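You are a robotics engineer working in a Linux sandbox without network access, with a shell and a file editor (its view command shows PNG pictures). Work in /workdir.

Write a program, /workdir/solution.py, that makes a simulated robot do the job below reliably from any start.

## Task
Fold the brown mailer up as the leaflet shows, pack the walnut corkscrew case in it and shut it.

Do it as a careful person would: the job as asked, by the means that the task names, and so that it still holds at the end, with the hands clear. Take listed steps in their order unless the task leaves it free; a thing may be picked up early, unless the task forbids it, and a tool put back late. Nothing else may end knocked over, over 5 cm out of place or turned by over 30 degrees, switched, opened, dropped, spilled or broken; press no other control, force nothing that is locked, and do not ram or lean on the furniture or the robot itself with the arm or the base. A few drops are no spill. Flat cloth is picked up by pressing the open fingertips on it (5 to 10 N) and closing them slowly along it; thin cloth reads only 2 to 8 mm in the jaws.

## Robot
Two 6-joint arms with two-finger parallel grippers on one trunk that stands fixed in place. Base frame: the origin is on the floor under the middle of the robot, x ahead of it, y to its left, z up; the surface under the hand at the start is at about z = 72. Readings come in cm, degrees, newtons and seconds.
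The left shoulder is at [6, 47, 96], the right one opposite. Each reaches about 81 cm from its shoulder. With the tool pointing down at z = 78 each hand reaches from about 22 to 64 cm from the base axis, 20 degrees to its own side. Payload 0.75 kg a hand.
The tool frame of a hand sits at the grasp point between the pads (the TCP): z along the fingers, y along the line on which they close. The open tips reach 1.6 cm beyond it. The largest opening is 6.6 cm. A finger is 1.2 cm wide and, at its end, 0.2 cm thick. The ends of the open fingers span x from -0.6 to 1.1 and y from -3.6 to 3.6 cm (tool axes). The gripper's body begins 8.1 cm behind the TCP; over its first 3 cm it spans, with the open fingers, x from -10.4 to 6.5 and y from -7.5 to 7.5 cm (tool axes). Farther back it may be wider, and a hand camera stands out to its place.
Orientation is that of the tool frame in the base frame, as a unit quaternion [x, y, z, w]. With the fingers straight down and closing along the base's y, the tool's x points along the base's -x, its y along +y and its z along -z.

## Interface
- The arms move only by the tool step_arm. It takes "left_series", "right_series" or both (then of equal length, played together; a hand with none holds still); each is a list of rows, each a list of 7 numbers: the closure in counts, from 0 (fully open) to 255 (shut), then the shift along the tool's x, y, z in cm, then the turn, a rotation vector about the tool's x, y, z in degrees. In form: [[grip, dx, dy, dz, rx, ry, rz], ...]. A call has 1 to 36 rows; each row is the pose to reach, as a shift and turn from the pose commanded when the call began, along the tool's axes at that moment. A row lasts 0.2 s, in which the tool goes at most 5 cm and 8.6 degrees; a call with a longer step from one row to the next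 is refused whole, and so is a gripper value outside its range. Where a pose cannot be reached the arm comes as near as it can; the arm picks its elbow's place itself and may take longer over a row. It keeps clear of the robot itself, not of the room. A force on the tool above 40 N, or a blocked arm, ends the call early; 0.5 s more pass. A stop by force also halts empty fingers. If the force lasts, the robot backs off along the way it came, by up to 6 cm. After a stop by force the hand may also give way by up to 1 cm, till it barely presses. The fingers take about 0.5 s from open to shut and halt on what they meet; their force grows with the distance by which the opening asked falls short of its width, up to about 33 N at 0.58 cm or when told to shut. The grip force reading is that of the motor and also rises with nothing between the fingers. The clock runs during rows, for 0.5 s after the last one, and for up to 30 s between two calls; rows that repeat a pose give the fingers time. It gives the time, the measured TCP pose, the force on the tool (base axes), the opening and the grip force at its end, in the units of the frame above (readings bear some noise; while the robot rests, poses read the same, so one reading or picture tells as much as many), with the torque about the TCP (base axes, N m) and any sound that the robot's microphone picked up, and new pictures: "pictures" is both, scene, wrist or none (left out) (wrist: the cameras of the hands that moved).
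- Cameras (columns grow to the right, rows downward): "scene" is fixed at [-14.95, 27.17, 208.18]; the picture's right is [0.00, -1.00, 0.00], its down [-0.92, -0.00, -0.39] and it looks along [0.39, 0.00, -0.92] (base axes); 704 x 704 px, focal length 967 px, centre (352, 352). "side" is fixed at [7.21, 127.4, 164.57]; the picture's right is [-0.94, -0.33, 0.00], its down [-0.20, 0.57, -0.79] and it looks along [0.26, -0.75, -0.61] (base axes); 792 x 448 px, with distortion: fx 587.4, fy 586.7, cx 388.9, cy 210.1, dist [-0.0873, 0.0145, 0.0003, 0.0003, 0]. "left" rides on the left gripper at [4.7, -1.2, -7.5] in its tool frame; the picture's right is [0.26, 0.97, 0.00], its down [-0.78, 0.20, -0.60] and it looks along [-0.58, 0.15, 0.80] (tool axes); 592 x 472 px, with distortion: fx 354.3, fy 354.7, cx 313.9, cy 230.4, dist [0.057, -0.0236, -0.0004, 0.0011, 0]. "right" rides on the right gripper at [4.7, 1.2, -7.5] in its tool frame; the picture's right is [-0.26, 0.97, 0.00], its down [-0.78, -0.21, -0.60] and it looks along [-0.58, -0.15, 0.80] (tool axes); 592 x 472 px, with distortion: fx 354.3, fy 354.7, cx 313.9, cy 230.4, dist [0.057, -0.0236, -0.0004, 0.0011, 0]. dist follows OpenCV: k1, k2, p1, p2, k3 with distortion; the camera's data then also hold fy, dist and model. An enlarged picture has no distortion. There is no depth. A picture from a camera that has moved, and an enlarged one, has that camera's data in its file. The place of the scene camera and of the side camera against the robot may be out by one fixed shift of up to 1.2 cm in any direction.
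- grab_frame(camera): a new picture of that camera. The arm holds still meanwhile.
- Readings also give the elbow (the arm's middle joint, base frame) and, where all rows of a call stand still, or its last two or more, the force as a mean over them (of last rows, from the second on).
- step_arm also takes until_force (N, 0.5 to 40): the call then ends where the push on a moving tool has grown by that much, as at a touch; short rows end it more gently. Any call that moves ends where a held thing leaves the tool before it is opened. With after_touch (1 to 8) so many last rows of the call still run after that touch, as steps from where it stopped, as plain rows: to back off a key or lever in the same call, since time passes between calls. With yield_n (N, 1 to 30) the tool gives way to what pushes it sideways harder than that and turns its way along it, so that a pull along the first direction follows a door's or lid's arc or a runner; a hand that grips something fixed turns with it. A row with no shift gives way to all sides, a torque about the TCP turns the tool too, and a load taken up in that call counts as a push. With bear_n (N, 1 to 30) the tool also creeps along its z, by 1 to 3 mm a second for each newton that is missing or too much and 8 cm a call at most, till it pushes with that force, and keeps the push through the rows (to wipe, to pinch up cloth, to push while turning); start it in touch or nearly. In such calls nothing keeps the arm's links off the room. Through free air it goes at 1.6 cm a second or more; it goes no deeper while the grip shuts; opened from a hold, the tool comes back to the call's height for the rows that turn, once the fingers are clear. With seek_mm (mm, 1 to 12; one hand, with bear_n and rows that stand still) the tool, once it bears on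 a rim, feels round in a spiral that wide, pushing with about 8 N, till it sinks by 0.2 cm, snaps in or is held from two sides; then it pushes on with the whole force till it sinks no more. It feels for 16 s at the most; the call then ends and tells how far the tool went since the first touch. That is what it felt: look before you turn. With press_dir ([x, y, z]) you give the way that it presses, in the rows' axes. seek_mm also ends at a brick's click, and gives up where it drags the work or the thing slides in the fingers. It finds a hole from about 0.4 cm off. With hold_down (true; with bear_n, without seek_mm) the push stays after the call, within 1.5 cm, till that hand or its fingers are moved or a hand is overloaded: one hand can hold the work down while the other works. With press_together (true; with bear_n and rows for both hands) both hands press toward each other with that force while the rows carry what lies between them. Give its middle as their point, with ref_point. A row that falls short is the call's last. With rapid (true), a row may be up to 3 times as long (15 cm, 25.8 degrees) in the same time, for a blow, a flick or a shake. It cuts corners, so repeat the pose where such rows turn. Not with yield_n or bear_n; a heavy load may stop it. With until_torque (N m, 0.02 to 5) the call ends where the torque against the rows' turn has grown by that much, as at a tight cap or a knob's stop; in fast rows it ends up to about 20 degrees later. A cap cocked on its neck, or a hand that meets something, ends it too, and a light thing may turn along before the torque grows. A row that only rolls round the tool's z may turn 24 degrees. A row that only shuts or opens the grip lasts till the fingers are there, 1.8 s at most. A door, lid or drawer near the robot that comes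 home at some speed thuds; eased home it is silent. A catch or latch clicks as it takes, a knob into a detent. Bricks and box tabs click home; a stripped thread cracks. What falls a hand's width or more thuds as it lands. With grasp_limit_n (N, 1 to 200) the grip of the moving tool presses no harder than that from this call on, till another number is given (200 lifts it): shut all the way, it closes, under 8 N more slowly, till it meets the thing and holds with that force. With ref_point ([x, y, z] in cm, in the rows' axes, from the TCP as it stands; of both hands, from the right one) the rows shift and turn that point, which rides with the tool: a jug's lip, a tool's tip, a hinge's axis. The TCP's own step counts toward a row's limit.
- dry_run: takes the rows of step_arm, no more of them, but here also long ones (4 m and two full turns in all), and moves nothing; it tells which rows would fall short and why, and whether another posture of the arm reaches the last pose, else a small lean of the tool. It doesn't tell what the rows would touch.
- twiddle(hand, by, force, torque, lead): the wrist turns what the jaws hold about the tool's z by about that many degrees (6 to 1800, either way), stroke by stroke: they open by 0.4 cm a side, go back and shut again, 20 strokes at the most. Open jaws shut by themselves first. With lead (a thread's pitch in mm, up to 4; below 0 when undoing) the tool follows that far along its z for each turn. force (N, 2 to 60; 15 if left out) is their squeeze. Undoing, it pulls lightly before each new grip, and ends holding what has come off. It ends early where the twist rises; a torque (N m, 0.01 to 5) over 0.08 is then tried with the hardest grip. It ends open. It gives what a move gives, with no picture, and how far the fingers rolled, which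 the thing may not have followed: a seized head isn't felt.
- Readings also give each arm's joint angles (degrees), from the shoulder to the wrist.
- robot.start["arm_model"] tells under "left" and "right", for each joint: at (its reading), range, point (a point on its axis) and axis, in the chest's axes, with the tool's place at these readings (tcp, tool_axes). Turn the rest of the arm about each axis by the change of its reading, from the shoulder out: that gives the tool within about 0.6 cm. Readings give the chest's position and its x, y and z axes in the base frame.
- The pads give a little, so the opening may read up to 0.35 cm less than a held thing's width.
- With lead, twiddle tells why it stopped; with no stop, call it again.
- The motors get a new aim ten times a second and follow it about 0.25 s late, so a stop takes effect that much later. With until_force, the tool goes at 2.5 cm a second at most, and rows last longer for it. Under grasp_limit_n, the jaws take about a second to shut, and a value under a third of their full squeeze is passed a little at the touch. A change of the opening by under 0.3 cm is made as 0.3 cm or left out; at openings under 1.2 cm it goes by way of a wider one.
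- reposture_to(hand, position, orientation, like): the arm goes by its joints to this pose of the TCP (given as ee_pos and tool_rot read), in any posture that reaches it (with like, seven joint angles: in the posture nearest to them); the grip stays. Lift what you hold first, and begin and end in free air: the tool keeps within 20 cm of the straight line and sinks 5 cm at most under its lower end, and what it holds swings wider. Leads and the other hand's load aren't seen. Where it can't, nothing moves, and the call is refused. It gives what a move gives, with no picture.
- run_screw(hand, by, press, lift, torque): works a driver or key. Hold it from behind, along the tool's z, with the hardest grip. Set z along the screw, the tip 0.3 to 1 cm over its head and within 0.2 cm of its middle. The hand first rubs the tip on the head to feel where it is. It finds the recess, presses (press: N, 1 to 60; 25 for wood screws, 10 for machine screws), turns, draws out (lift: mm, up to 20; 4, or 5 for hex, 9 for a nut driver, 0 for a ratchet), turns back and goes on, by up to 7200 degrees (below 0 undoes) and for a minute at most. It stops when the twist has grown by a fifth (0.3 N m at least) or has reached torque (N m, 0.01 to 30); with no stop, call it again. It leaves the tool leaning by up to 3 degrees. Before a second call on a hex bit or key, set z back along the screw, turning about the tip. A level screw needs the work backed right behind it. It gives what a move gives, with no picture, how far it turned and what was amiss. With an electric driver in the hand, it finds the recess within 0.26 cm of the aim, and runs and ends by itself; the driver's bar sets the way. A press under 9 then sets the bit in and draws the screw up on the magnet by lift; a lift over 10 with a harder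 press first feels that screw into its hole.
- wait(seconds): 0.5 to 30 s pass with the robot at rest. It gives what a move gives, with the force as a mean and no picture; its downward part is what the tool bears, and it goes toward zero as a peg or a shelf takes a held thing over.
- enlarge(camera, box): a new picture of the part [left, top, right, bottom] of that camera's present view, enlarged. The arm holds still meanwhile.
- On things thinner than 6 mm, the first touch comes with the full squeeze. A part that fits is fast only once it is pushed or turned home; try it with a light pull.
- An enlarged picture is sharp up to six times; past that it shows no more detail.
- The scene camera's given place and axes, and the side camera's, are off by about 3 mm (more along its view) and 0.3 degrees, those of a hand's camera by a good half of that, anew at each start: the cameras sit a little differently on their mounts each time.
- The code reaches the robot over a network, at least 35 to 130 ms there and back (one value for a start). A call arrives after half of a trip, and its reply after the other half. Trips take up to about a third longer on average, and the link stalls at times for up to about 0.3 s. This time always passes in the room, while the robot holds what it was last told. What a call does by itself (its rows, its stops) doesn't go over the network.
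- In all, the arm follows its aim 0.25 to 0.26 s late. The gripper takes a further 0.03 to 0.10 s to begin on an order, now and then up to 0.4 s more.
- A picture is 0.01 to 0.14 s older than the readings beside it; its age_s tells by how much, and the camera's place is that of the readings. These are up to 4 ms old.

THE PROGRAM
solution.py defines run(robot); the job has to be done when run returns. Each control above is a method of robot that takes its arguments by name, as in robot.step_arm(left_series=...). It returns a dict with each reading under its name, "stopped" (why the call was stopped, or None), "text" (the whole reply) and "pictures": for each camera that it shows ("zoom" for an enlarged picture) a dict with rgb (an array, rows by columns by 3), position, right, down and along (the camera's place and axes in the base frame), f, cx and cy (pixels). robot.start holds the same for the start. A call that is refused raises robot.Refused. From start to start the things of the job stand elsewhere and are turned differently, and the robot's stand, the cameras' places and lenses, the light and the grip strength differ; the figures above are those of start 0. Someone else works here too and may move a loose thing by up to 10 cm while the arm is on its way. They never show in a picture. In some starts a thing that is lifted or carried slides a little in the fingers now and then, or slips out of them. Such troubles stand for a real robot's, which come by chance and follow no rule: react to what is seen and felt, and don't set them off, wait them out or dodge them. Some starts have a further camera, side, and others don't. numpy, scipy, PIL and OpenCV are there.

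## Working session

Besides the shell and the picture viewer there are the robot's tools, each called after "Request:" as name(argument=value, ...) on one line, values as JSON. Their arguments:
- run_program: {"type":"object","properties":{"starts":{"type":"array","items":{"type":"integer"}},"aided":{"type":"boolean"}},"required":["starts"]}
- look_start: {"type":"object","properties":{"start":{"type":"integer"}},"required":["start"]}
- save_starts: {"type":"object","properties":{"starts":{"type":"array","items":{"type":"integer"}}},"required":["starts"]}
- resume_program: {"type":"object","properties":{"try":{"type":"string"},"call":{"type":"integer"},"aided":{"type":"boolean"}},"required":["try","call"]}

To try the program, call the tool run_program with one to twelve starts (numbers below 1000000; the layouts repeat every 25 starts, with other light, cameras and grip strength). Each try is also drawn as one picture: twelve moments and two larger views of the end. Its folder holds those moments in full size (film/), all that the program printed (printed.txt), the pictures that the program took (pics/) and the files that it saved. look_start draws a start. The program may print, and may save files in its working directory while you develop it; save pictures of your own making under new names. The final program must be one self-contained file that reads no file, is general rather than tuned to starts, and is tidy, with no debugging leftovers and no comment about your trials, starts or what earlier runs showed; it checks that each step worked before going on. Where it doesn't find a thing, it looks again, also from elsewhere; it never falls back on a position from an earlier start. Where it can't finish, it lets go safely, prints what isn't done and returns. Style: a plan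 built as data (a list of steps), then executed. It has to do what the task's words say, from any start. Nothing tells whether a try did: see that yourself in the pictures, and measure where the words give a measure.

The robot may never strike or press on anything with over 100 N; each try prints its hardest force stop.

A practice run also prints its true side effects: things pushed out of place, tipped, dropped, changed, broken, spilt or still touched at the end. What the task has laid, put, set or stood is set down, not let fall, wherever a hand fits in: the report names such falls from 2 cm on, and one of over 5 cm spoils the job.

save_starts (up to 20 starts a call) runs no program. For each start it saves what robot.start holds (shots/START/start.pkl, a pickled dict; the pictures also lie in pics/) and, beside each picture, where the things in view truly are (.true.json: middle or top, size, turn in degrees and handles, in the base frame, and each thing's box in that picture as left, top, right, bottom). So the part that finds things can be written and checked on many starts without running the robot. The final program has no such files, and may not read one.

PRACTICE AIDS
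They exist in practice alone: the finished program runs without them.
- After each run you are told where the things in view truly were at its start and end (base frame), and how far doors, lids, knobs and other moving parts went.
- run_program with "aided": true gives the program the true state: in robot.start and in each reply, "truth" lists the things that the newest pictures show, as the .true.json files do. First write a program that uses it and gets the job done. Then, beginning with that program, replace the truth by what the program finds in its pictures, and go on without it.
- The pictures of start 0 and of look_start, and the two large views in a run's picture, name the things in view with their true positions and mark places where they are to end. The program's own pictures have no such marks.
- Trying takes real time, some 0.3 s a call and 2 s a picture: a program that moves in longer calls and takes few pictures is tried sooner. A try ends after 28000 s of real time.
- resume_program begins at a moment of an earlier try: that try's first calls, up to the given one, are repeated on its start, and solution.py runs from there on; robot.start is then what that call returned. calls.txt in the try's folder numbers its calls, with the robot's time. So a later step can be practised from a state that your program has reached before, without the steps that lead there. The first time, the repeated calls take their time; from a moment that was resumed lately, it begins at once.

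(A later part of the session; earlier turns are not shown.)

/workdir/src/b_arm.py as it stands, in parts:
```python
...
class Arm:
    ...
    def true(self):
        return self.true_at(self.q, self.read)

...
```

```bash
cd /workdir && cat src/a_geom.py src/b_arm.py src/c_model.py src/c_room.py
```

```text
import re
from math import acos, atan2, cos, degrees, hypot, radians, sin

import cv2
import numpy as np
from scipy.ndimage import map_coordinates
from scipy.optimize import least_squares
from scipy.spatial import cKDTree
from scipy.spatial.transform import Rotation

TABLE = 72.0
OPEN = 6.6      # largest opening of the jaws
HANDS = ("left", "right")
SIDE = {"left": -1, "right": 1}


class Failed(Exception):
    """A step did not work and cannot be made good."""


# ---------------------------------------------------------------- geometry

def unit(v):
    v = np.asarray(v, float)
    return v / np.linalg.norm(v)


def wrap(a, period=360.0):
    return (a + period / 2) % period - period / 2


def rot(vec):
    """Rotation matrix of a rotation vector in degrees."""
    return cv2.Rodrigues(np.radians(np.asarray(vec, float)))[0]


def rotvec(R):
    return np.degrees(Rotation.from_matrix(R).as_rotvec())


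def rot_y(a):
    c, s = cos(radians(a)), sin(radians(a))
    return np.array([[c, 0, s], [0, 1, 0], [-s, 0, c]])


def rot_z(a):
    c, s = cos(radians(a)), sin(radians(a))
    return np.array([[c, -s, 0], [s, c, 0], [0, 0, 1]])


def pose(p=(0, 0, 0), R=np.eye(3)):
    T = np.eye(4)
    T[:3, :3], T[:3, 3] = R, p
    return T


def inv(T):
    return pose(-T[:3, :3].T @ T[:3, 3], T[:3, :3].T)


def apply(T, points):
    return np.asarray(points, float) @ T[:3, :3].T + T[:3, 3]


def nudge(x):
    """Pose of a shift and a rotation vector."""
    return pose(x[:3], rot(x[3:6]))


def flat(x, y, yaw):
    """Pose of a thing that lies on the table."""
    return pose((x, y, TABLE), rot_z(yaw))


def yaw_of(T):
    return degrees(atan2(T[1, 0], T[0, 0]))


def aim(heading, lean, roll=0.0):
    """Tool axes: fingers down, leaning towards a heading; at roll 0 the jaws close across the heading."""
    return rot_z(heading) @ rot_y(180 - lean) @ rot_z(roll)


def blend(A, B, s):
    return pose(A[:3, 3] + s * (B[:3, 3] - A[:3, 3]), A[:3, :3] @ rot(s * rotvec(A[:3, :3].T @ B[:3, :3])))


def apart(A, B):
    """Distance and angle between two poses."""
    return np.linalg.norm(A[:3, 3] - B[:3, 3]), np.linalg.norm(rotvec(A[:3, :3].T @ B[:3, :3]))


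# ---------------------------------------------------------------- the arms

STIFFNESS = 100 * np.array([70, 300, 260, 20, 40, 15])      # of the joints, in N cm for each radian


class Arm:
    """Kinematics of one arm, with the errors of its readings."""

    load = np.zeros((0, 3))     # points of what the hand carries, in the tool's frame

    def __init__(self, hand, start):
        model = start["arm_model"][hand]
        point = np.array(model["point"]) + start["chest position"]
        self.hand, self.side = hand, SIDE[hand]
        self.shoulder = point[1]
        upper = point[3] - point[1]
        self.upper = np.linalg.norm(upper)
        self.crook = degrees(acos(upper[2] / self.upper)) * np.sign(upper[0]) - model["at"][1]
        self.fore = np.linalg.norm(point[5] - point[3])
        self.tool = np.linalg.norm(np.array(model["tcp"]) + start["chest position"] - point[5])
        self.range = np.delete(model["range"], 2, 0)
        self.offset = np.zeros(6)       # true joint angles less the readings
        self.shift = np.zeros(3)        # true place of the shoulder less the nominal one
        self.mount = np.zeros(6)        # error of the hand camera's mount
        self.take(start)
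        self.commanded = self.read.copy()
        self.goal = self.q.copy()       # readings that the last move aimed at
        self.drag = np.zeros(6)         # the way that each joint last moved
        self.lag = np.array([0.11, 0.65, 0.43, 0.16, 0.23, 0.16])   # degrees by which friction holds each joint back
        self.sag = np.array([0, 0.03, -0.04, 0, 0.08, 0])           # degrees by which each rests off its command
        self.opening = OPEN             # the opening last asked for
        self.braced = False             # while the hand holds the work down, its joints are not led anew

    def take(self, reply):
        self.read = pose(reply[self.hand + "_ee_pos"], Rotation.from_quat(reply[self.hand + "_tool_rot"]).as_matrix())
        self.q = np.delete(reply[self.hand + "_joint angles"], 2).astype(float)
        self.gap = reply[self.hand + "_finger_gap"]
        self.force = np.array(reply[self.hand + "_wrist_force"])

    def links(self, q):
        """Elbow, wrist and tool pose at nominal joint angles."""
        waist = rot_z(self.side * q[0])
        fore = waist @ rot_y(q[1] + q[2])
        R = fore @ rot_z(self.side * q[3]) @ rot_y(q[4]) @ rot_z(self.side * q[5])
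        elbow = self.shoulder + self.upper * (waist @ rot_y(q[1] + self.crook))[:, 2]
        wrist = elbow + self.fore * fore[:, 2]
        return elbow, wrist, pose(wrist + self.tool * R[:, 2], R)

    def forward(self, q):
        return self.links(q)[2]

    def true_at(self, q, read=None):
        """Where the tool truly is at these readings."""
        T = pose(self.shift) @ self.forward(q + self.offset)
        return T if read is None else T @ inv(self.forward(q)) @ read

    def true(self):
        return self.true_at(self.q, self.read)

    def loaded(self, T, force):
        """The pose to ask for so that the fingertips, held at T, push with a force."""
        q = self.reach(T)
        tip = apply(T, (0, 0, 1.6))
        levers = np.array([apply(self.true_at(q + 0.01 * e), (0, 0, 1.6)) - tip for e in np.eye(6)]) / radians(0.01)
        return self.true_at(q + np.degrees(levers @ force / STIFFNESS))

    def lead(self, q):
        """Joint angles to ask for so that the arm comes to rest at q; the shoulder's share grows with the reach."""
        _, wrist, T = self.links(q)
        extra = (np.linalg.norm(((wrist + T[:3, 3]) / 2 - self.shoulder)[:2]) - 35) * np.eye(6)[1]
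        return q + (self.lag + 0.0105 * extra) * self.drag - self.sag - 0.028 * extra

    def learn(self):
        """Put the miss at the end of a move through free air down to friction and sag."""
        q = self.solve(self.true())
        if q is not None and abs(self.q[4]) > 12:
            miss = np.clip(q - self.goal, -0.8, 0.8)
            self.sag = self.sag + 0.5 * miss
            self.lag = np.clip(self.lag - 0.08 * miss * self.drag, 0.05, 1.3)

    def solve(self, T):
        """Readings at which the tool is truly at T, or None where it is out of reach."""
        w = T[:3, 3] - self.tool * T[:3, 2] - self.shoulder - self.shift
        d = np.linalg.norm(w)
        if not 12 < d < self.upper + self.fore - 0.8:
            return None
        heading, drop = degrees(atan2(w[1], w[0])), degrees(atan2(hypot(w[0], w[1]), w[2]))
        lift = drop - degrees(acos((self.upper ** 2 + d * d - self.fore ** 2) / (2 * self.upper * d))) - self.crook
        fore = drop + degrees(acos((self.fore ** 2 + d * d - self.upper ** 2) / (2 * self.fore * d)))
        M = (rot_z(heading) @ rot_y(fore)).T @ T[:3, :3]
        q = np.array([self.side * heading, lift, fore - lift, self.side * degrees(atan2(M[1, 2], M[0, 2])),
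                      degrees(acos(np.clip(M[2, 2], -1, 1))), self.side * degrees(atan2(M[2, 1], -M[2, 0]))]) - self.offset
        return q if np.all(q > self.range[:, 0] + 2) and np.all(q < self.range[:, 1] - 2) else None

    def reach(self, T):
        q = self.solve(T)
        if q is None:
            raise Failed(f"the {self.hand} hand cannot reach {np.round(T[:3, 3], 1)}")
        return q


class Rig:
    """Both arms."""

    clicks = 0      # how many have been heard

    def __init__(self, robot):
        self.robot = robot
        self.arms = {h: Arm(h, robot.start) for h in HANDS}
        self.reply = robot.start

    def take(self, reply):
        self.reply = reply
        self.clicks += "click" in reply["text"]
        for arm in self.arms.values():
            arm.take(reply)
        return reply

    def swing_path(self, hand, corners):
        """Joint readings, one set a row, along straight lines in joint space."""
        arm = self.arms[hand]
        path = [arm.goal]
        for q in corners:
            start = path[-1]
            fine = [arm.forward(start + s * (q - start)) for s in np.linspace(0, 1, 13)]
            far, turn = 12 * np.max([apart(A, B) for A, B in zip(fine, fine[1:])], 0)
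            n = max(2, int(np.ceil(max(far / 4.2, turn / 7.2, np.abs(q - start).max() / 10))))
            path += [start + (q - start) * i / n for i in range(1, n + 1)]
        return path[1:]

    @staticmethod
    def bridge(start, row):
        """As many rows as it takes to get from poses to a row."""
        n = 1 + int(max(np.max(np.divide(apart(start[h], T), (4.9, 8.4))) for h, (T, _) in row.items()))
        return [{h: (blend(start[h], T, (k + 1) / n), gap) for h, (T, gap) in row.items()} for k in range(n)]

    def rows(self, paths, gaps):
        """For each row and hand the pose to command and the opening; each joint is led by its friction."""
        n = max(len(p) for p in paths.values())
        rows = [{h: (self.arms[h].commanded, self.arms[h].opening) for h in paths}]
        for i in range(n):
            last, row = rows[-1], {}
            for hand, path in paths.items():
                arm, q = self.arms[hand], path[min(i, len(path) - 1)]
                if not arm.braced:
                    arm.drag = np.clip(arm.drag + (q - arm.goal) / 0.15, -1, 1)
                if gaps.get(hand) is not None:
                    arm.opening = float(np.clip(np.broadcast_to(gaps[hand], n)[i], 0, OPEN))
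                arm.goal = q
                row[hand] = arm.forward(arm.lead(q)), arm.opening
            rows += self.bridge({h: T for h, (T, _) in last.items()}, row)
        return rows[1:]

    def play(self, paths, gaps=None, free=False, **options):
        """Play joint paths together; gaps gives the jaws' opening row by row."""
        rows = self.rows(paths, gaps if isinstance(gaps, dict) else dict.fromkeys(paths, gaps))
        while rows:
            series = {}
            for hand in paths:
                arm, part = self.arms[hand], [row[hand] for row in rows[:36]]
                steps = [(inv(arm.commanded) @ T, gap) for T, gap in part]
                series[hand + "_series"] = [[round(255 * (1 - gap / OPEN)), *map(float, T[:3, 3]), *map(float, rotvec(T[:3, :3]))]
                                            for T, gap in steps]
                arm.commanded = part[-1][0]
            why = self.take(self.robot.step_arm(**series, **options))["stopped"] or ""
            if "left the tool" in why and not any(len(self.arms[h].load) for h in paths):
                done = int(re.search(r"row (\d+)", why).group(1))
                for hand in paths:
                    self.arms[hand].commanded = self.arms[hand].read
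                rows = self.bridge({h: self.arms[h].read for h in paths}, rows[done - 1]) + rows[done:]
                continue
            if why or "out of reach" in self.reply["text"]:
                for hand in paths:
                    arm = self.arms[hand]
                    arm.goal, arm.commanded, arm.drag = arm.q.copy(), arm.read.copy(), np.zeros(6)
                if "until_force" in options:
                    return False
                raise Failed(why or "a pose was out of reach")
            rows = rows[36:]
        for hand in paths if free else ():
            self.arms[hand].learn()
        return True

    def move(self, ways, speed=12.0, gaps=None, spin=32.0, **options):
        """Move the hands together along straight lines through true poses; gaps: one opening, or one for each pose."""
        ways = {h: [self.arms[h].true_at(self.arms[h].goal)] + (w if isinstance(w, list) else [w]) for h, w in ways.items()}
        gaps = gaps if isinstance(gaps, dict) else dict.fromkeys(ways, gaps)
        stages = {h: np.r_[self.arms[h].opening, g] for h, g in gaps.items() if np.ndim(g)}
        paths, openings = {h: [self.arms[h].goal] for h in ways}, {h: [] for h in stages}
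        for k in range(1, len(ways[min(ways)])):
            far, turn = np.max([apart(w[k - 1], w[k]) for w in ways.values()], 0)
            shut = max([abs(s[k] - s[k - 1]) for s in stages.values()], default=0)
            n = max(1, int(np.ceil(max(far / speed, turn / spin, shut / speed) / 0.2 - 0.05)))
            for hand, way in ways.items():
                for i in range(1, n + 1):
                    paths[hand].append(self.arms[hand].reach(blend(way[k - 1], way[k], i / n)))
            for hand, s in stages.items():
                openings[hand] += list(np.linspace(s[k - 1], s[k], n + 1)[1:])
        return self.play({h: p[1:] for h, p in paths.items()}, {**gaps, **openings}, **options)

    def swing(self, goals, gap=None):
        """Move the hands through free air to true poses."""
        return self.play({h: self.swing_path(h, [self.arms[h].reach(T)]) for h, T in goals.items()}, gap, free=True)

    def rest(self, hands, rows=1, gap=None, **options):
        return self.play({h: [self.arms[h].goal] * rows for h in hands}, gap, **options)


# ---------------------------------------------------------------- the mailer
# Its frame: X to the right, Y towards the lid, z up from the table, the origin under the middle of the base.

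CARD = 0.3      # thickness of the board
WALL = 4.8      # height of the walls over their creases
MIRROR_X, MIRROR_Y = np.diag([-1.0, 1, 1, 1]), np.diag([1.0, -1, 1, 1])


def both_halves(half):
    return half + [(-x, y) for x, y in half[::-1]]


def list_panels():
    """Each panel: its parent, a point and the direction of its crease, and its outline when flat."""
    ear = [(8.48, 5.48), (12.9, 5.48), (13.28, 5.87), (13.28, 8.2), (10.75, 9.65), (8.48, 9.78)]
    panels = {
        "base": (None, (0, 0), (1, 0), both_halves([(8.84, -5.15), (8.84, 5.15)])),
        "front": ("base", (0, -5.15), (-1, 0),
                  both_halves([(0.3, -8.9), (0.9, -9.35), (1.07, -9.95), (8.6, -9.95), (8.6, -5.15)])),
        "back": ("base", (0, 5.15), (1, 0), both_halves([(8.6, 5.15), (8.6, 9.95)])),
        "lid": ("back", (0, 9.95), (1, 0), both_halves([(7.8, 9.95), (7.8, 19.9)])),
        "tuck": ("lid", (0, 19.9), (1, 0),
                 both_halves([(7.27, 19.9), (7.27, 22.1), (7.1, 22.95), (6.68, 23.56), (6.05, 24), (5.2, 24.15)]))}
    for hand, s in SIDE.items():
        for name, parent, x, outline in (
                ("front ear", "front", 8.48, [(x, -y) for x, y in ear[::-1]]),
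                ("back ear", "back", 8.48, ear),
                ("outer", "base", 8.84, [(8.84, -5.33), (13.64, -5.33), (13.64, 5.33), (8.84, 5.33)]),
                ("top", hand + " outer", 13.64, [(13.64, -4.92), (14.31, -4.9), (14.31, 4.9), (13.64, 4.92)]),
                ("inner", hand + " top", 14.31, [(14.31, -4.9), (18.97, -4.62), (18.97, 4.62), (14.31, 4.9)]),
                ("wing", "lid", 7.7, [(7.7, 10.2), (8.4, 10.35), (9.2, 10.8), (10, 11.7), (10.8, 13), (11.63, 14.45),
                                      (11.63, 17.9), (7.7, 19.33)])):
            panels[f"{hand} {name}"] = (parent, (s * x, 0), (0, -s), [(s * x, y) for x, y in outline[::s]])
    return panels


PANELS = list_panels()


def panel_poses(angles):
    """For each panel, the motion that takes it from the flat blank to its place at these fold angles."""
    poses = {None: np.eye(4)}
    for name, (parent, point, axis, _) in PANELS.items():
        R, p = rot(np.r_[axis, 0] * angles.get(name, 0.0)), np.r_[point, CARD / 2]
        poses[name] = poses[parent] @ pose(p - R @ p, R)
    return poses


def on_panel(name, angles, x, y, z=0.0):
    """Where a point of the flat blank lies at these fold angles."""
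    return apply(panel_poses(angles)[name], (x, y, z))


# ---------------------------------------------------------------- ways through free air

def block(low, high, step=1.3):
    """Points on the faces of a box."""
    grid = np.stack(np.meshgrid(*[np.linspace(a, b, max(2, int((b - a) / step) + 2)) for a, b in zip(low, high)]), -1)
    grid = grid.reshape(-1, 3)
    return grid[((grid == low) | (grid == high)).any(1)]


def sheet(outline, step=0.7):
    """Points all over a panel."""
    corners = np.float32(outline)
    grid = np.stack(np.meshgrid(*[np.arange(a, b, step) for a, b in zip(corners.min(0), corners.max(0))]), -1).reshape(-1, 2)
    inner = [p for p in grid if cv2.pointPolygonTest(corners, tuple(map(float, p)), False) > 0]
    rim = [a + (b - a) * s for a, b in zip(corners, np.roll(corners, -1, 0))
           for s in np.arange(0, 1, step / np.linalg.norm(b - a))]
    return np.c_[np.array(inner + rim), np.full(len(inner + rim), CARD / 2)]


SHEETS = {name: sheet(panel[3]) for name, panel in PANELS.items()}
GRIPPER = np.vstack([block((-3, -7.5, -11), (3.5, 7.5, -8.1)), block((-4, -4, -24), (4, 4, -11), 2.5),
                     block((-11.5, -2.8, -14), (-3, 2.8, -8.5), 1.8), block((3, -3, -10), (6.5, 3, -6.5), 1.8)])
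FINGER = np.array([(0.25 + x * min(0.55 + 0.26 * d, 2.5), y * min(0.2 + 0.36 * d, 2.8), 1.6 - d)
                   for d in np.arange(0, 9.7, 0.8) for x in (-1, 0, 1) for y in (0, 1)])


CASE_POINTS = block((-6.25, -2.4, 0), (6.25, 2.4, 2.8), 1.0)


def hand_points(gap):
    finger = FINGER + (0, gap / 2, 0)
    return np.vstack([GRIPPER, finger, finger * (1, -1, 1)])


def card_points(angles):
    poses = panel_poses(angles)
    return np.vstack([apply(poses[name], points) for name, points in SHEETS.items()])


def find_route(arm, goal, gap, obstacles, room=2.0):
    """Joint readings of the corners of a short way to a goal that keeps the hand clear of obstacles, table and trunk."""
    shape, tree = np.vstack([hand_points(gap), arm.load]), cKDTree(obstacles)

    def clearance(q):
        P = apply(arm.true_at(q), shape)
        trunk = np.hypot(np.maximum(P[:, 0] - 16.5, 0), np.maximum(P[:, 2] - 89.5, 0))
        return min(tree.query(P, distance_upper_bound=room)[0].min(), P[:, 2].min() - TABLE, trunk.min(), room)

    def length(a, b):
        far, turn = apart(places[a], places[b])
        return far + 0.3 * max(turn, 0.7 * np.abs(nodes[a] - nodes[b]).max())

    def margin(a, b):
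        if (a, b) not in margins:
            steps = np.linspace(0, 1, int(length(a, b) / 1.3) + 3)[1:-1 if b == 1 else None]
            margins[a, b] = 0.0
            for s in steps:
                wanted = min(room, (ends[0] + 0.15 * s * length(a, b)) if a == 0 else room,
                             (ends[1] + 0.15 * (1 - s) * length(a, b)) if b == 1 else room)
                margins[a, b] = min(margins[a, b], clearance(nodes[a] + s * (nodes[b] - nodes[a])) - wanted)
        return margins[a, b]

    nodes, margins = [arm.goal, goal], {}
    ends, places = [clearance(q) - 0.1 for q in nodes], [arm.true_at(q) for q in nodes]
    if margin(0, 1) == 0:
        return [goal]
    groups = [[], [], []]
    for group, T in zip(groups, (places[0], arm.true_at((arm.goal + goal) / 2), places[1])):
        for shift in [(x, -arm.side * y, z) for x in (0, -5, 5) for y in (0, 6, 14) for z in (0, 5, 11, 18)]:
            q = arm.solve(pose(shift) @ T)
            if q is not None and q[4] > 10 and clearance(q) == room:
                group.append(len(nodes))
                nodes.append(q)
                places.append(pose(shift) @ T)
    routes = [(0, k, 1) for k in range(2, len(nodes))] + [(0, a, b, 1) for a in groups[0] for b in groups[2]] + [(0, 1)]
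    routes.sort(key=lambda r: sum(length(a, b) + 2 for a, b in zip(r, r[1:])))
    best, least = (0, 1), margin(0, 1)
    for route in routes:
        legs = sorted(zip(route, route[1:]), key=lambda leg: (leg not in margins, min(leg)))
        if all(margin(*leg) > least for leg in legs):
            best, least = route, min(margin(*leg) for leg in legs)
        if least == 0 or len(margins) > 250:
            break
    return [nodes[k] for k in best[1:]]
```

```bash
cd /workdir && cat src/d_see.py src/e_eyes.py dev/devlib.py dev/e29.py dev/e30.py dev/e7.py; cat runs/058_start2/log.txt | cut -c1-230
```

```text
# ---------------------------------------------------------------- pictures

class View:
    """A picture with its camera."""

    def __init__(self, picture):
        self.rgb = np.asarray(picture["rgb"])
        self.f = np.array([picture["f"], picture.get("fy", picture["f"])])
        self.centre = np.array([picture["cx"], picture["cy"]]) - 0.5
        self.dist = picture.get("dist")
        axes = np.stack([picture["right"], picture["down"], picture["along"]], 1)
        self.pose = pose(picture["position"], Rotation.from_matrix(axes).as_matrix())
        self.size = np.array(self.rgb.shape[1::-1])
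        image = cv2.GaussianBlur(self.rgb.astype(np.float32), (0, 0), 0.8)
        self.light = image.mean(2)
        self.warm = np.log((image[..., 0] + 6) / (image[..., 1] + 6))

    def project(self, points, camera=None):
        c = apply(inv(self.pose if camera is None else camera), points)
        depth = np.maximum(c[..., 2], 0.3 * np.linalg.norm(c, axis=-1))
        x, y = c[..., 0] / depth, c[..., 1] / depth
        if self.dist is not None:
            k1, k2, p1, p2, k3 = self.dist
            r = np.minimum(x * x + y * y, 2.0)
            g = 1 + r * (k1 + r * (k2 + r * k3))
            x, y = x * g + 2 * p1 * x * y + p2 * (r + 2 * x * x), y * g + p1 * (r + 2 * y * y) + 2 * p2 * x * y
        return np.stack([x, y], -1) * self.f + self.centre

    def inside(self, uv, margin=3):
        return np.all((uv > margin) & (uv < self.size - margin), -1)

    @staticmethod
    def at(image, uv):
        return map_coordinates(image, [uv[..., 1], uv[..., 0]], order=1, mode="nearest")


HALF_OUTLINE = [
    (0, -8.88), (0.55, -9.0), (0.9, -9.35), (1.07, -9.95), (8.6, -9.95), (8.6, -9.78), (10.75, -9.65), (13.28, -8.2),
    (13.28, -5.87), (12.9, -5.48), (13.72, -5.33), (13.72, -4.93), (14.3, -4.9), (18.97, -4.62), (18.97, -1),
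    (19.25, -0.8), (19.25, 0.8), (18.97, 1), (18.97, 4.62), (14.3, 4.9), (13.72, 4.93), (13.72, 5.33), (12.9, 5.48),
    (13.28, 5.87), (13.28, 8.2), (10.75, 9.65), (8.6, 9.78), (8.6, 9.95), (7.8, 10), (7.8, 10.2), (8.4, 10.35),
    (9.2, 10.8), (10, 11.7), (10.8, 13), (11.63, 14.45), (11.63, 17.9), (7.8, 19.3), (7.8, 20), (7.27, 20),
    (7.27, 22.1), (7.1, 22.95), (6.68, 23.56), (6.05, 24), (5.2, 24.15), (0, 24.15)]
OUTLINE = np.array(HALF_OUTLINE + [(-x, y) for x, y in HALF_OUTLINE[-2:0:-1]])
SLOTS = [np.array([(x - 0.235, -1.08), (x - 0.235, 1.08), (x + 0.235, 1.08), (x + 0.235, -1.08)]) for x in (-8.2, 8.2)]


def edge_points(polygons, height, step=0.3):
    """Points along the longer edges of polygons, with their outward normals."""
    points, normals = [], []
    for corners in polygons:
        for a, b in zip(corners, np.roll(corners, -1, 0)):
            length = np.linalg.norm(b - a)
            n = int(length / step) if length > 0.7 else 0
            for k in range(n):
                points.append([*(a + (b - a) * (k + 0.5) / n), height])
                normals.append([(b - a)[1] / length, (a - b)[0] / length, 0])
    return np.array(points), np.array(normals)


BLANK_EDGE = edge_points([OUTLINE] + SLOTS, CARD)


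def plan_view(view, height, scale):
    """Pixels of a grid of table places, with the grid's first corner."""
    corner = np.array([5.0, -45.0])
    x, y = np.meshgrid(np.arange(0, 80, 1 / scale), np.arange(0, 105, 1 / scale))
    uv = view.project(np.stack([x + corner[0], y + corner[1], np.full_like(x, height)], -1))
    return uv, corner


def table_tone(warm, light):
    """The commonest tone among the greenest parts: that of the table."""
    tones = warm[light > 0.6 * np.median(light)]
    tones = tones[tones < np.percentile(tones, 10) + 0.08]
    return np.median(tones)


def search_blank(view):
    """Rough pose of the flat blank, and how well its outline matches."""
    scale = 2
    uv, corner = plan_view(view, TABLE + CARD, scale)
    seen = view.inside(uv)
    warm, light = view.at(view.warm, uv), view.at(view.light, uv)
    tone = warm - table_tone(warm[seen], light[seen])
    score = ((tone > 0.27) & (tone < 0.65)).astype(np.float32) - (tone < 0.07) * (light > 0.7 * np.median(light[seen]))
    score = cv2.copyMakeBorder((score * seen).astype(np.float32), 60, 60, 60, 60, cv2.BORDER_CONSTANT)
    best = (-1, None)
    for yaw in range(0, 360, 3):
        inner = np.zeros((121, 121), np.uint8)
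        cv2.fillPoly(inner, [np.int32((OUTLINE @ rot_z(yaw)[:2, :2].T * scale + 60) * 16)], 1, shift=4)
        ring = cv2.dilate(inner, np.ones((9, 9), np.uint8)) - inner
        shape = (inner / inner.sum() - ring / ring.sum()).astype(np.float32) / 2
        _, top, _, where = cv2.minMaxLoc(cv2.matchTemplate(score, shape, cv2.TM_CCORR))
        if top > best[0]:
            best = (top, flat(*(corner + np.array(where) / scale), yaw))
    return best[1], best[0]


def find_edges(view, camera, points, normals, reach):
    """Where the board truly ends near each model point: the points used, their pixels and the edges' normals."""
    uv = view.project(points, camera)
    along = view.project(points + 0.02 * np.cross([0, 0, 1], normals), camera) - uv
    across = along[:, ::-1] * [1, -1] / (np.linalg.norm(along, axis=1)[:, None] + 1e-9)
    across *= np.sign(((view.project(points + 0.02 * normals, camera) - uv) * across).sum(1))[:, None]
    rays = points - camera[:3, 3]
    use = np.flatnonzero(view.inside(uv) & (rays @ camera[:3, 2] > 0.6 * np.linalg.norm(rays, axis=1)))
    if len(use) < 10:
        return use[:0], uv[:0], across[:0]
    steps = np.arange(-reach - 5, reach + 5.1, 0.5)
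    line = uv[use, None] + steps[None, :, None] * across[use, None]
    warm, light = view.at(view.warm, line), view.at(view.light, line)
    red = np.maximum(warm - np.percentile(warm, 5) - 0.15, 0) * light
    fall = red[:, 8:-12] - red[:, 12:-8]
    fall = fall * (warm[:, :-20] - warm[:, 20:] > 0.2) * (light[:, 20:] > 0.45 * light[:, :-20])
    k = np.clip(fall.argmax(1), 1, fall.shape[1] - 2)
    a, b, c = (fall[np.arange(len(k)), k + i] for i in (-1, 0, 1))
    offset = steps[10:-10][k] + 0.6 + 0.25 * np.clip((a - c) / np.minimum(a - 2 * b + c, -1e-6), -1, 1)
    good = b > 0.06 * np.median(light[:, :-20])
    return use[good], (uv[use] + offset[:, None] * across[use])[good], across[use][good]


def fit_outline(view, camera_of, spread, reaches):
    """Fit the parameters of a camera pose in the blank's frame to the blank's outline."""
    points, normals = BLANK_EDGE
    x, found = np.zeros(len(spread)), None
    for reach in reaches:
        use, uv, across = found = find_edges(view, camera_of(x), points, normals, reach)
        if len(use) < 25:
            return None

        def misfit(x):
            return np.r_[((view.project(points[use], camera_of(x)) - uv) * across).sum(1), x / spread]

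        fit = least_squares(misfit, x, loss="cauchy", f_scale=max(0.7, reach / 5))
        x, close = fit.x, np.abs(fit.fun[:len(use)]) < 1.2
    return x, (points[found[0][close]], found[1][close], found[2][close])


# ---------------------------------------------------------------- looking and calibrating

class Eyes:
    """Finds things with the scene camera and calibrates the arms against the flat blank."""

    def __init__(self, rig):
        self.rig, self.robot = rig, rig.robot
        self.scene = View(rig.robot.start["pictures"]["scene"])
        self.camera = self.scene.pose       # the scene camera's pose, corrected once the blank is measured
        self.sights = {h: [] for h in HANDS}

    def grab(self):
        view = View(self.robot.grab_frame(camera="scene")["pictures"]["scene"])
        view.pose = self.camera
        return view

    def zoom(self, points):
        """An enlarged picture of the part of the scene that holds these points."""
        uv = self.scene.project(points, self.camera)
        middle, half = (uv.max(0) + uv.min(0)) / 2, (uv.max(0) - uv.min(0)).max() / 2 + 8
        half = min(max(half, self.scene.size.min() / 12), self.scene.size.min() / 2)
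        middle = np.clip(middle, half, self.scene.size - half)
        box = [int(v) for v in (*(middle - half), *(middle + half))]
        view = View(self.robot.enlarge(camera="scene", box=box)["pictures"]["zoom"])
        view.pose = self.camera
        return view

    def find_blank(self, first=False):
        """Pose of the flat blank."""
        rough, match = search_blank(self.grab())
        if match < 0.5:
            raise Failed("the flat mailer is not in sight")
        view = self.zoom(apply(rough, np.c_[OUTLINE, np.zeros(len(OUTLINE))]))

        def placed(x):
            return rough @ pose((x[0], x[1], 0), rot_z(x[2]))

        def camera(x):
            return pose(x[3] * view.pose[:3, 2]) @ view.pose if first else view.pose

        fit = fit_outline(view, lambda x: inv(placed(x)) @ camera(x), np.array([2, 2, 5, 1.0]), (20, 8, 4, 2))
        if fit is None:
            raise Failed("the mailer's outline is not clear")
        self.camera = camera(fit[0])
        return placed(fit[0])

    def sight(self, hand, blank):
        """Take a picture of the blank from the hand and add it to the arm's calibration."""
        arm = self.rig.arms[hand]
        view = View(self.robot.grab_frame(camera=hand)["pictures"][hand])
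        mount = inv(arm.read) @ view.pose
        guess = inv(blank) @ arm.true() @ mount @ nudge(arm.mount)
        if len(self.sights[hand]) < 2:
            guess = self.line_up(view, guess)
        fit = fit_outline(view, lambda x: guess @ nudge(x), np.array([1, 1, 1, 3, 3, 3.0]), (30, 15, 7, 3, 2))
        if fit is None or len(fit[1][0]) < 60:
            return False
        points, uv, across = fit[1]
        self.sights[hand].append((view, arm.q, arm.read, mount, apply(blank, points), uv, across))
        self.calibrate(hand)
        return True

    @staticmethod
    def line_up(view, camera):
        """Turn a badly known camera till the blank's outline lies between board and table."""
        points, normals = BLANK_EDGE[0][:-14:3], BLANK_EDGE[1][:-14:3]
        tone = view.warm - table_tone(view.warm[::4, ::4], view.light[::4, ::4])
        score = ((tone > 0.25) * 1.0 - (tone < 0.1)) * (view.light > 0.45 * np.percentile(view.light, 80))

        def match(C):
            inner, outer = view.project(points - 0.6 * normals, C), view.project(points + 0.6 * normals, C)
            seen = view.inside(inner) & view.inside(outer)
            return (view.at(score, inner[seen]) - view.at(score, outer[seen])).sum()

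        steps = np.arange(-9, 9.1, 1.5)
        return max((camera @ pose(R=rot([a, b, c])) for a in steps for b in steps for c in (-5, -2.5, 0, 2.5, 5)), key=match)

    def calibrate(self, hand):
        arm = self.rig.arms[hand]
        spread = np.array([1, 1, 1, 3, 3, 3, 1, 1, 0.6, 0.15, 0.15, 0.15, 0.2, 0.2, 0.2])

        def misfit(x):
            arm.offset, arm.shift, arm.mount = x[:6], x[6:9], x[9:15]
            out = [x[:15] / spread, x[15:] / np.tile([0.04, 0.04, 0.04, 0.12, 0.12, 0.12], len(self.sights[hand]))]
            for own, (view, q, read, mount, points, uv, across) in zip(x[15:].reshape(-1, 6), self.sights[hand]):
                camera = arm.true_at(q, read) @ mount @ nudge(arm.mount) @ nudge(own)
                out.append(((view.project(points, camera) - uv) * across).sum(1) / 1.5)
            return np.concatenate(out)

        start = np.r_[arm.offset, arm.shift, arm.mount, np.zeros(6 * len(self.sights[hand]))]
        fit = least_squares(misfit, start, max_nfev=8)
        misfit(fit.x)
        self.residual = fit.x[15:].reshape(-1, 6)


def survey_poses(arm, blank):
    """Poses from which the hand's camera sees the blank, with the wrist turned various ways."""
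    middle = apply(blank, [0, 4, 0])
    ray = middle - arm.shoulder
    heading = degrees(atan2(ray[1], ray[0]))
    poses = []
    for back, height, lean, roll in ((12, 21, 0, 0), (8, 16, 10, 55), (7, 12, 25, 0), (8, 16, 10, -55), (6, 19, -12, 0)):
        R = aim(heading, lean, roll)
        for nearer in range(0, 24, 3):
            T = pose(middle + back * unit(R[:, 0] * [1, 1, 0]) - nearer * unit(ray * [1, 1, 0]) + [0, 0, height], R)
            T[0, 3] = max(T[0, 3], 25)
            if arm.solve(pose(2 * unit(ray)) @ T) is not None:
                poses.append(T)
                break
    return poses


def parked(hand):
    return pose((29, -SIDE[hand] * 33, TABLE + 32), aim(SIDE[hand] * 31, 0))


import pickle, time, os
np.set_printoptions(precision=2, suppress=True, linewidth=200)
LOG=[]
def say(*a):
    LOG.append(' '.join(str(x) for x in a))
    open('log.txt','a').write(LOG[-1]+'\n')
SHORT={'brown mailer '+k:v for k,v in {'front wall':'F','back wall':'B','lid':'lid','tuck flap':'tuck','left front ear':'lfe','right front ear':'rfe','left back ear':'lbe','right back ear':'rbe','left outer wall':'lo','left wall top':'lt','left inner wall':'li','right outer wall':'ro','right wall top':'rt','right inner wall':'ri','left lid wing':'lw','right lid wing':'rw'}.items()}
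def angles(reply,least=1,hide=()):
    T=reply.get('truth') or []
    m=[t for t in T if t['name']=='brown mailer']
    return ' '.join(f"{SHORT[t['name']]}={t['now']:.0f}" for t in sorted(T,key=lambda t:t['name']) if t["name"] in SHORT and SHORT[t["name"]] not in hide and abs(t['now'])>=least)+(f" @{m[0]['centre'][0]},{m[0]['centre'][1]} {m[0]['yaw']:.0f} t{m[0].get('tilt')}" if m else '')+''.join(f" case{t['centre']} {t['yaw']:.0f} t{t.get('tilt')}" for t in T if 'walnut' in t['name'] and 'case' not in hide)
def snap(rig,eyes,name,centre,half=16,cams=('scene','side')):
    for cam in cams:
        c=rig.robot.start['pictures'][cam] if cam in rig.robot.start.get('pictures',{}) else CAMS[cam]
        v=View(c); uv=v.project(np.array(centre,float)); r=v.f[0]*half/np.linalg.norm(centre-v.pose[:3,3]); W,H=v.size; rx=r*W/H
        u=np.clip(uv[0],rx,W-rx); w=np.clip(uv[1],r,H-r)
        rep=rig.robot.enlarge(camera=cam,box=[int(u-rx),int(w-r),int(u+rx),int(w+r)])
        cv2.imwrite(f'{name}_{cam}.png',rep['pictures']['zoom']['rgb'][:,:,::-1])
    return rep
CAMS={}
def save_state(name,rig,eyes,**kw):
    st=dict(arms=rig.arms,camera=eyes.camera,cams={k:dict(v) for k,v in (rig.robot.start['pictures'] if not CAMS else CAMS).items()},kw=kw)
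    st['arms']={h:dict(a.__dict__) for h,a in rig.arms.items()}
    pickle.dump(st,open(name+'.pkl','wb'))
    say('saved',name,'t',rig.reply['time'])
def load_state(path,robot):
    st=pickle.load(open(path,'rb')); CAMS.update(st['cams'])
    rig=Rig.__new__(Rig); rig.robot=robot; rig.reply=robot.start; rig.arms={}
    for h,d in st['arms'].items():
        a=Arm.__new__(Arm); a.braced=False; a.lag=np.array([0.15, 0.75, 0.3, 0.35, 0.3, 0.3]); a.sag=np.array([0, 0.25, -0.1, 0, 0.1, 0]); a.__dict__.update(d); rig.arms[h]=a
        if 'opening' not in d: a.opening=6.6*(1-d['grip']/255)
        if path<'/workdir/runs/019': a.lag=np.array([0.11, 0.65, 0.43, 0.16, 0.23, 0.16]); a.sag=np.array([0, 0.03, -0.04, 0, 0.08, 0])
    eyes=Eyes.__new__(Eyes); eyes.rig=rig; eyes.robot=robot; eyes.scene=View(CAMS['scene']); eyes.camera=st['camera']; eyes.sights={h:[] for h in HANDS}
    return rig,eyes,st['kw']
TIP=np.array([0.25,0,1.6])
def tip(p,R,off=TIP): return pose(np.asarray(p,float)-R@off,R)
def wsnap(rig,h,name,off,half=70):
    """enlarged wrist picture round a tool point"""
    sg=-SIDE[h]
    right=np.array([.26*sg,.97,0]); down=np.array([-.78,.2*sg,-.6]); along=np.array([-.58,.15*sg,.8]); d=np.array(off)-[4.7,-1.2*sg,-7.5]
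    u=354*(d@right)/(d@along)+314; v=354*(d@down)/(d@along)+230
    u=np.clip(u,half*1.25,592-half*1.25); v=np.clip(v,half,472-half)
    r=rig.robot.enlarge(camera=h,box=[int(u-half*1.25),int(v-half),int(u+half*1.25),int(v+half)])
    cv2.imwrite(f'{name}_w.png',r['pictures']['zoom']['rgb'][:,:,::-1]); return r
NAMES={'front wall':'front','back wall':'back','lid':'lid','tuck flap':'tuck'}
for h in HANDS:
    for a,b in (('front ear','front ear'),('back ear','back ear'),('outer wall','outer'),('wall top','top'),('inner wall','inner'),('lid wing','wing')): NAMES[f'{h} {a}']=f'{h} {b}'
def truth_box(reply):
    T={t['name']:t for t in reply.get('truth') or []}
    P=[];Q=[]
    ang={NAMES[k[13:]]:t['now'] for k,t in T.items() if k[13:] in NAMES}
    if 'brown mailer' not in T: return None,ang
    m=T['brown mailer']; return flat(*m['centre'][:2],m['yaw']),ang
class DevJob(Job):
    D=np.eye(4); n=0; hide=()
    def note(self,tag,hands=('right',),y=0):
        out=[]; f=lambda v:'('+' '.join(f'{x:.1f}' for x in v)+')'
        for hand in hands:
            a=self.rig.arms[hand]; T=inv(self.box)@a.true(); G=inv(self.box)@(self.world(hand,self.aimed) if hasattr(self,'aimed') and tag not in('off','tilted') else a.true_at(a.goal))
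            if tag!='off': out.append(f"{hand[0].upper()} miss{f(apply(T,TIP)-apply(G,TIP))} g{a.gap:.1f} F{np.linalg.norm(a.force):.0f}")
        H=getattr(self,'holder',None)
        if H and H[0] not in hands:
            a=self.rig.arms[H[0]]; out.append(f"H{f(self.box[:3,:3].T@(apply(a.true(),TIP)-apply(H[1],TIP)))} F{np.linalg.norm(a.force):.0f}")
        say(f"{self.rig.reply['time']:.0f}s",tag,*out,angles(self.rig.reply,2,self.hide),(self.rig.reply['stopped'] or '')[:90],self.rig.reply.get('sound') or '')
        if tag in self.pics: self.n+=1; wsnap(self.rig,hands[0],f'{self.n:02d}{tag}',self.pics[tag],getattr(self,'half',45))
    pics={}
    def truth(self,pic=True):
        if pic: r=self.rig.robot.grab_frame(camera='scene')
        else: r=self.rig.reply
        B,ang=truth_box(r); self.angles.update(ang)
        if B is not None: self.box=pose(self.D[:3,3])@B
        for t in r.get('truth') or []:
            if 'walnut' in t['name']: self.case=pose(self.D[:3,3])@flat(*t['centre'][:2],t['yaw'])
    def snap(self,name,c=(0,0,5),half=16,cams=('side',)):
        self.n+=1; snap(self.rig,self.eyes,f'{self.n:02d}{name}',apply(self.box,c),half,cams)
    def save(self,name):
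        self.rig.take(self.rig.robot.wait(seconds=0.5))
        save_state(name,self.rig,self.eyes,**{k:v for k,v in self.__dict__.items() if k not in('rig','eyes')})
def load_job(path,robot):
    rig,eyes,kw=load_state('/workdir/runs/'+path+'.pkl',robot); j=DevJob(rig,eyes); j.__dict__.update(kw); j.n=0; j.slow=0; return j
def spy(rig):
    play=rig.play; data=[]
    def f(paths,*a,**k):
        try: ok=play(paths,*a,**k)
        except Failed as e: say('STOP',str(e)[:150],{h:np.round(a.force) for h,a in rig.arms.items()},angles(rig.reply,2)); raise
        odd=[l for l in rig.reply['text'].split('\n') if l.strip() and not l.startswith(('time:','left_','right_','chest ','left joints','right joints','truth','stops so far'))]
        if odd: say('   TXT',' | '.join(odd)[:400])
        for h in paths:
            arm=rig.arms[h]; data.append((h,arm.q.copy(),arm.lead(arm.goal),arm.force.copy(),np.array(rig.reply[h+'_torque']),arm.shoulder,ok))
        pickle.dump(data,open('spy.pkl','wb')); return ok
    rig.play=f
ASIDE=pose((24,-1,16),aim(180,25,0))
def run(robot):
    j=load_job('052_start2/s9',robot); rig=j.rig; spy(rig); j.case=flat(58.2,-10.7,57); j.truth()
    j.hide=('lfe','lbe','rfe','rbe','ri','ro','rt','li','lo','lt')
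    j.swing(LEFT,ASIDE)
    j.slide(flat(40,2.5,-90)); j.release_front(); j.park(RIGHT); j.truth()
    j.pick_case(); j.pack(); j.swing(RIGHT,ASIDE); j.truth(); j.save('s10')
    j.hide+=('case',)
    for hand in ('right','left'):
        j.grip_tuck(other(hand),180)
        j.fold_wing(hand)
        j.swing((hand,),raised(ASIDE,6))
        j.release_front(4); j.swing((other(hand),),raised(ASIDE,6)); j.truth()
    j.park(LEFT); j.save('s11'); j.hide+=('lw','rw')
    j.fold_tuck(); j.truth(); j.save('s12')
    j.slow=2; j.close_lid(); j.park(RIGHT); j.dwell(10); j.note('end',()); j.snap('end',half=12,cams=('scene','side')); j.save('s13')
def run(robot):
    j=load_job('057_start2/s12',robot); rig=j.rig; spy(rig); j.truth()
    j.slow=2; j.close_lid(); j.park(RIGHT); j.dwell(10); j.note('end',()); j.snap('end',half=12,cams=('scene','side')); j.save('s13')
def run(robot):
    rig=Rig(robot); eyes=Eyes(rig); j=DevJob(rig,eyes)
    rig.swing({h:parked(h) for h in HANDS})
    B=eyes.find_blank(first=True); say(B[:3,3],yaw_of(B))
    for h in HANDS:
        arm=rig.arms[h]
        for T in survey_poses(arm,B):
            rig.swing({h:T}); ok=eyes.sight(h,B)
        say(h,arm.offset,arm.shift)
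        rig.swing({h:parked(h)})
    j.box=B; Bt,_=truth_box(robot.grab_frame(camera='scene')); j.D=pose(B[:3,3]-Bt[:3,3]); say('D',j.D[:3,3],yaw_of(Bt))
    for h in ('right','left'):
        j.press(h,2,0); j.note('press',h); say(rig.reply['text'])
        low=apply(j.here(h),[-.3,0,1.6])[2]; say('low',low); rig.arms[h].shift[2]-=low-CARD+0.05
        if h=='left':
            G=flat(33,7,-90); T=rig.arms[h].true_at(rig.arms[h].goal)
            rig.move({h:G@inv(B)@T},speed=6); j.box=G; j.note('slid',h)
        j.lift_off(h); rig.swing({h:parked(h)})
    j.box=eyes.find_blank(); say(j.box[:3,3],yaw_of(j.box))
    j.save('s1')
588s at R miss(-0.1 0.1 0.3) g4.6 F5 B=91 F=90 lid=3 tuck=51 @40.2,2.9 -88 t0  
590s k0 R miss(0.1 0.1 -0.1) g4.6 F9 B=91 F=90 lid=13 tuck=71 @40.2,2.9 -88 t0  
592s k2 R miss(0.3 0.5 -0.4) g4.6 F13 B=91 F=90 lid=22 tuck=103 @40.3,2.8 -88 t0  
594s k4 R miss(1.1 1.6 -0.6) g3.7 F7 B=91 F=90 lid=15 tuck=127 @40.3,2.8 -88 t0  
594s pushed R miss(1.1 1.6 -0.6) g3.7 F7 B=91 F=90 lid=15 tuck=127 @40.3,2.8 -88 t0  
596s pinched R miss(0.7 0.4 -0.4) g2.7 F20 B=92 F=90 lid=14 tuck=145 @38.2,3.1 -86 t0  
598s k0 R miss(0.6 1.0 0.4) g2.7 F15 B=92 F=90 lid=22 tuck=145 @38.2,3.1 -86 t0  
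599s k2 R miss(0.5 0.6 -0.0) g2.7 F7 B=92 F=90 lid=45 tuck=148 @38.1,3.1 -87 t0  
600s k4 R miss(0.4 0.5 -0.0) g2.7 F8 B=92 F=90 lid=60 tuck=149 @38.1,3.1 -87 t0  
601s k6 R miss(0.4 0.5 -0.0) g2.7 F8 B=92 F=90 lid=65 tuck=149 @38.2,3.1 -87 t0  
601s entered R miss(0.4 0.5 -0.0) g2.7 F8 B=92 F=90 lid=65 tuck=149 @38.2,3.1 -87 t0  
604s k0 R miss(0.6 0.4 0.0) g4.9 F5 B=92 F=90 lid=67 tuck=116 @37.8,2.9 -87 t0  
606s k2 R miss(0.6 0.1 0.2) g5.2 F22 B=91 F=90 lid=86 tuck=101 @37.8,2.9 -87 t0  
607s k4 R miss(0.6 0.1 0.2) g5.2 F22 B=91 F=90 lid=86 tuck=101 @37.8,2.9 -87 t0  
607s pressed R miss(0.6 0.1 0.2) g5.2 F22 B=91 F=90 lid=86 tuck=101 @37.8,2.9 -87 t0  
615s dwelt R miss(0.5 0.1 0.2) g5.2 F23 B=91 F=90 lid=87 tuck=100 @37.8,2.9 -87 t0  
617s off B=91 F=90 lid=72 tuck=101 @38.0,2.9 -87 t0  
631s end lid=72 tuck=101 @38.0,2.9 -87 t0  
saved s13 t 632.3
```

View /workdir/v/a.png

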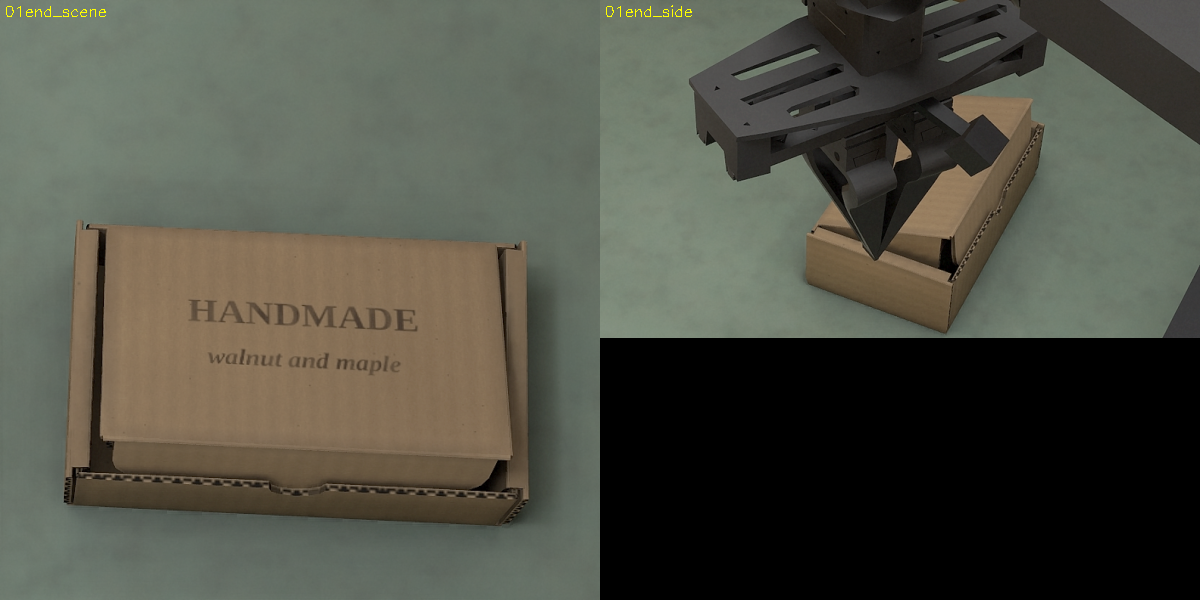

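```bash
cd /workdir && grep " wait" runs/058_start2/calls.txt | tail -3 | cut -c1-100; cut -c1-200 runs/057_start2/log.txt | tail -22; python3 - <<'E'
import json,glob
f=sorted(glob.glob('runs/058_start2/pics/*.true.json'))
print(f[-3:])
T=json.load(open('shots/2/pics/000_scene.true.json'))
for t in (T if isinstance(T,list) else T.get('things',T)):
    if any(k in t['name'] for k in('lid','tuck','front wall','left inner')) or t['name']=='brown mailer': print(t)
E
ls runs/058_start2
```

```text
278 615.4 s wait
281 630.8 s wait
284 632.3 s wait
466s open R miss(0.2 0.5 0.1) g5.6 F10 B=88 F=88 lid=-11 @39.6,2.9 -90 t0 case[40.0, 2.5, 73.7] 90 t0  
468s off B=89 F=89 lid=-2 @39.8,2.8 -88 t0 case[40.3, 2.4, 73.7] 91 t0  
saved s10 t 471.7
482s gripped L miss(-0.0 0.0 -0.2) g0.2 F20 B=89 F=89 lid=-2 @39.8,2.8 -88 t0  
491s over R miss(-0.2 0.1 0.2) g0.0 F16 H(-0.0 -0.3 -0.1) F13 B=89 F=89 lid=-2 rw=172 @39.3,3.1 -92 t0  
497s off H(-0.0 -0.4 -0.1) F12 B=89 F=89 lid=-2 rw=98 @39.3,3.1 -91 t0  
519s gripped R miss(0.0 -0.0 -0.0) g0.2 F14 B=89 F=89 rw=98 @39.3,3.1 -91 t0  
528s over L miss(0.2 0.4 0.4) g0.0 F14 H(-0.0 -0.2 -0.0) F20 B=90 F=90 lw=170 rw=98 @39.0,2.9 -89 t0  
534s off H(-0.0 -0.0 -0.1) F17 B=90 F=90 lw=97 lid=-3 rw=98 @39.0,2.9 -89 t0  
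saved s11 t 550.6
560s gripped R miss(0.0 0.1 -0.1) g0.2 F4 B=90 F=90 lid=-3 @39.0,2.9 -89 t0  
566s over R miss(-0.2 -0.2 -0.3) g0.2 F11 B=92 F=90 lid=18 tuck=93 @40.5,3.1 -87 t0  
574s dwelt R miss(-0.2 -0.1 -0.3) g0.2 F8 B=92 F=90 lid=18 tuck=93 @40.5,3.1 -87 t0  
577s back R miss(0.0 0.1 -0.1) g0.2 F3 B=91 F=90 lid=4 tuck=50 @40.5,2.9 -88 t0  
579s off B=91 F=90 lid=4 tuck=50 @40.5,2.9 -88 t0  
saved s12 t 580.4
587s at R miss(-0.1 0.1 0.4) g4.6 F5 B=91 F=90 lid=4 tuck=50 @40.5,2.9 -88 t0  
589s k0 R miss(0.2 -0.1 -0.5) g4.6 F12 B=91 F=90 lid=13 tuck=77 @40.5,2.9 -88 t0  
591s k2 R miss(0.1 -0.6 -1.0) g4.6 F21 B=91 F=90 lid=27 tuck=96 @40.5,2.9 -88 t0  
592s k4 R miss(0.1 -0.8 -1.3) g4.0 F18 B=91 F=90 lid=33 tuck=105 @40.8,2.9 -89 t0  
592s pushed R miss(0.1 -0.8 -1.3) g4.0 F18 B=91 F=90 lid=33 tuck=105 @40.8,2.9 -89 t0  
STOP stopped in row 5 (right hand): the held thing left the tool; the commanded pose is now the measured one {'left': array([ 0., -0.,  0.]), 'right': array([-3., -3., -1.])} B=92 F=90 li=99 lw=97 lo=
[]
{'name': 'brown mailer', 'centre': [29.2, 1.5, 72.1], 'size': [17.6, 10.3, 0.3], 'yaw': -78.0, 'tilt': 0, 'foot_top_z': [72.0, 72.3], 'box': [373, 374, 487, 448]}
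{'name': 'brown mailer left lid wing', 'centre': [42.0, 13.9, 72.1], 'handles': [[42.8, 15.4, 72.1]], 'moves': 'turns', 'axis': [0.98, 0.21, 0.0], 'pivot': [42.1, 12.1, 72.1], 'now': 0.0, 'shut_open': [90.0, 0.0], 'box': [348, 307, 375, 357]}
{'name': 'brown mailer lid', 'centre': [43.8, 4.6, 72.1], 'moves': 'turns', 'axis': [0.21, -0.98, 0.0], 'pivot': [38.9, 3.6, 72.1], 'now': -0.0, 'shut_open': [90.0, 0.0], 'box': [368, 293, 466, 358]}
{'name': 'brown mailer tuck flap', 'centre': [50.7, 6.1, 72.1], 'handles': [[51.9, 6.4, 72.1]], 'moves': 'turns', 'axis': [0.21, -0.98, 0.0], 'pivot': [48.7, 5.7, 72.1], 'now': 0.0, 'shut_open': [90.0, 0.0], 'box': [370, 273, 454, 303]}
{'name': 'brown mailer right lid wing', 'centre': [45.9, -4.5, 72.1], 'handles': [[47.3, -5.7, 72.1]], 'moves': 'turns', 'axis': [-0.98, -0.21, 0.0], 'pivot': [45.3, -2.9, 72.1], 'now': 0.0, 'shut_open': [90.0, 0.0], 'box': [457, 297, 484, 346]}
01end_scene.png
01end_side.png
calls.txt
film
film.png
log.txt
pics
printed.txt
s13.pkl
solution.py
spy.pkl
```

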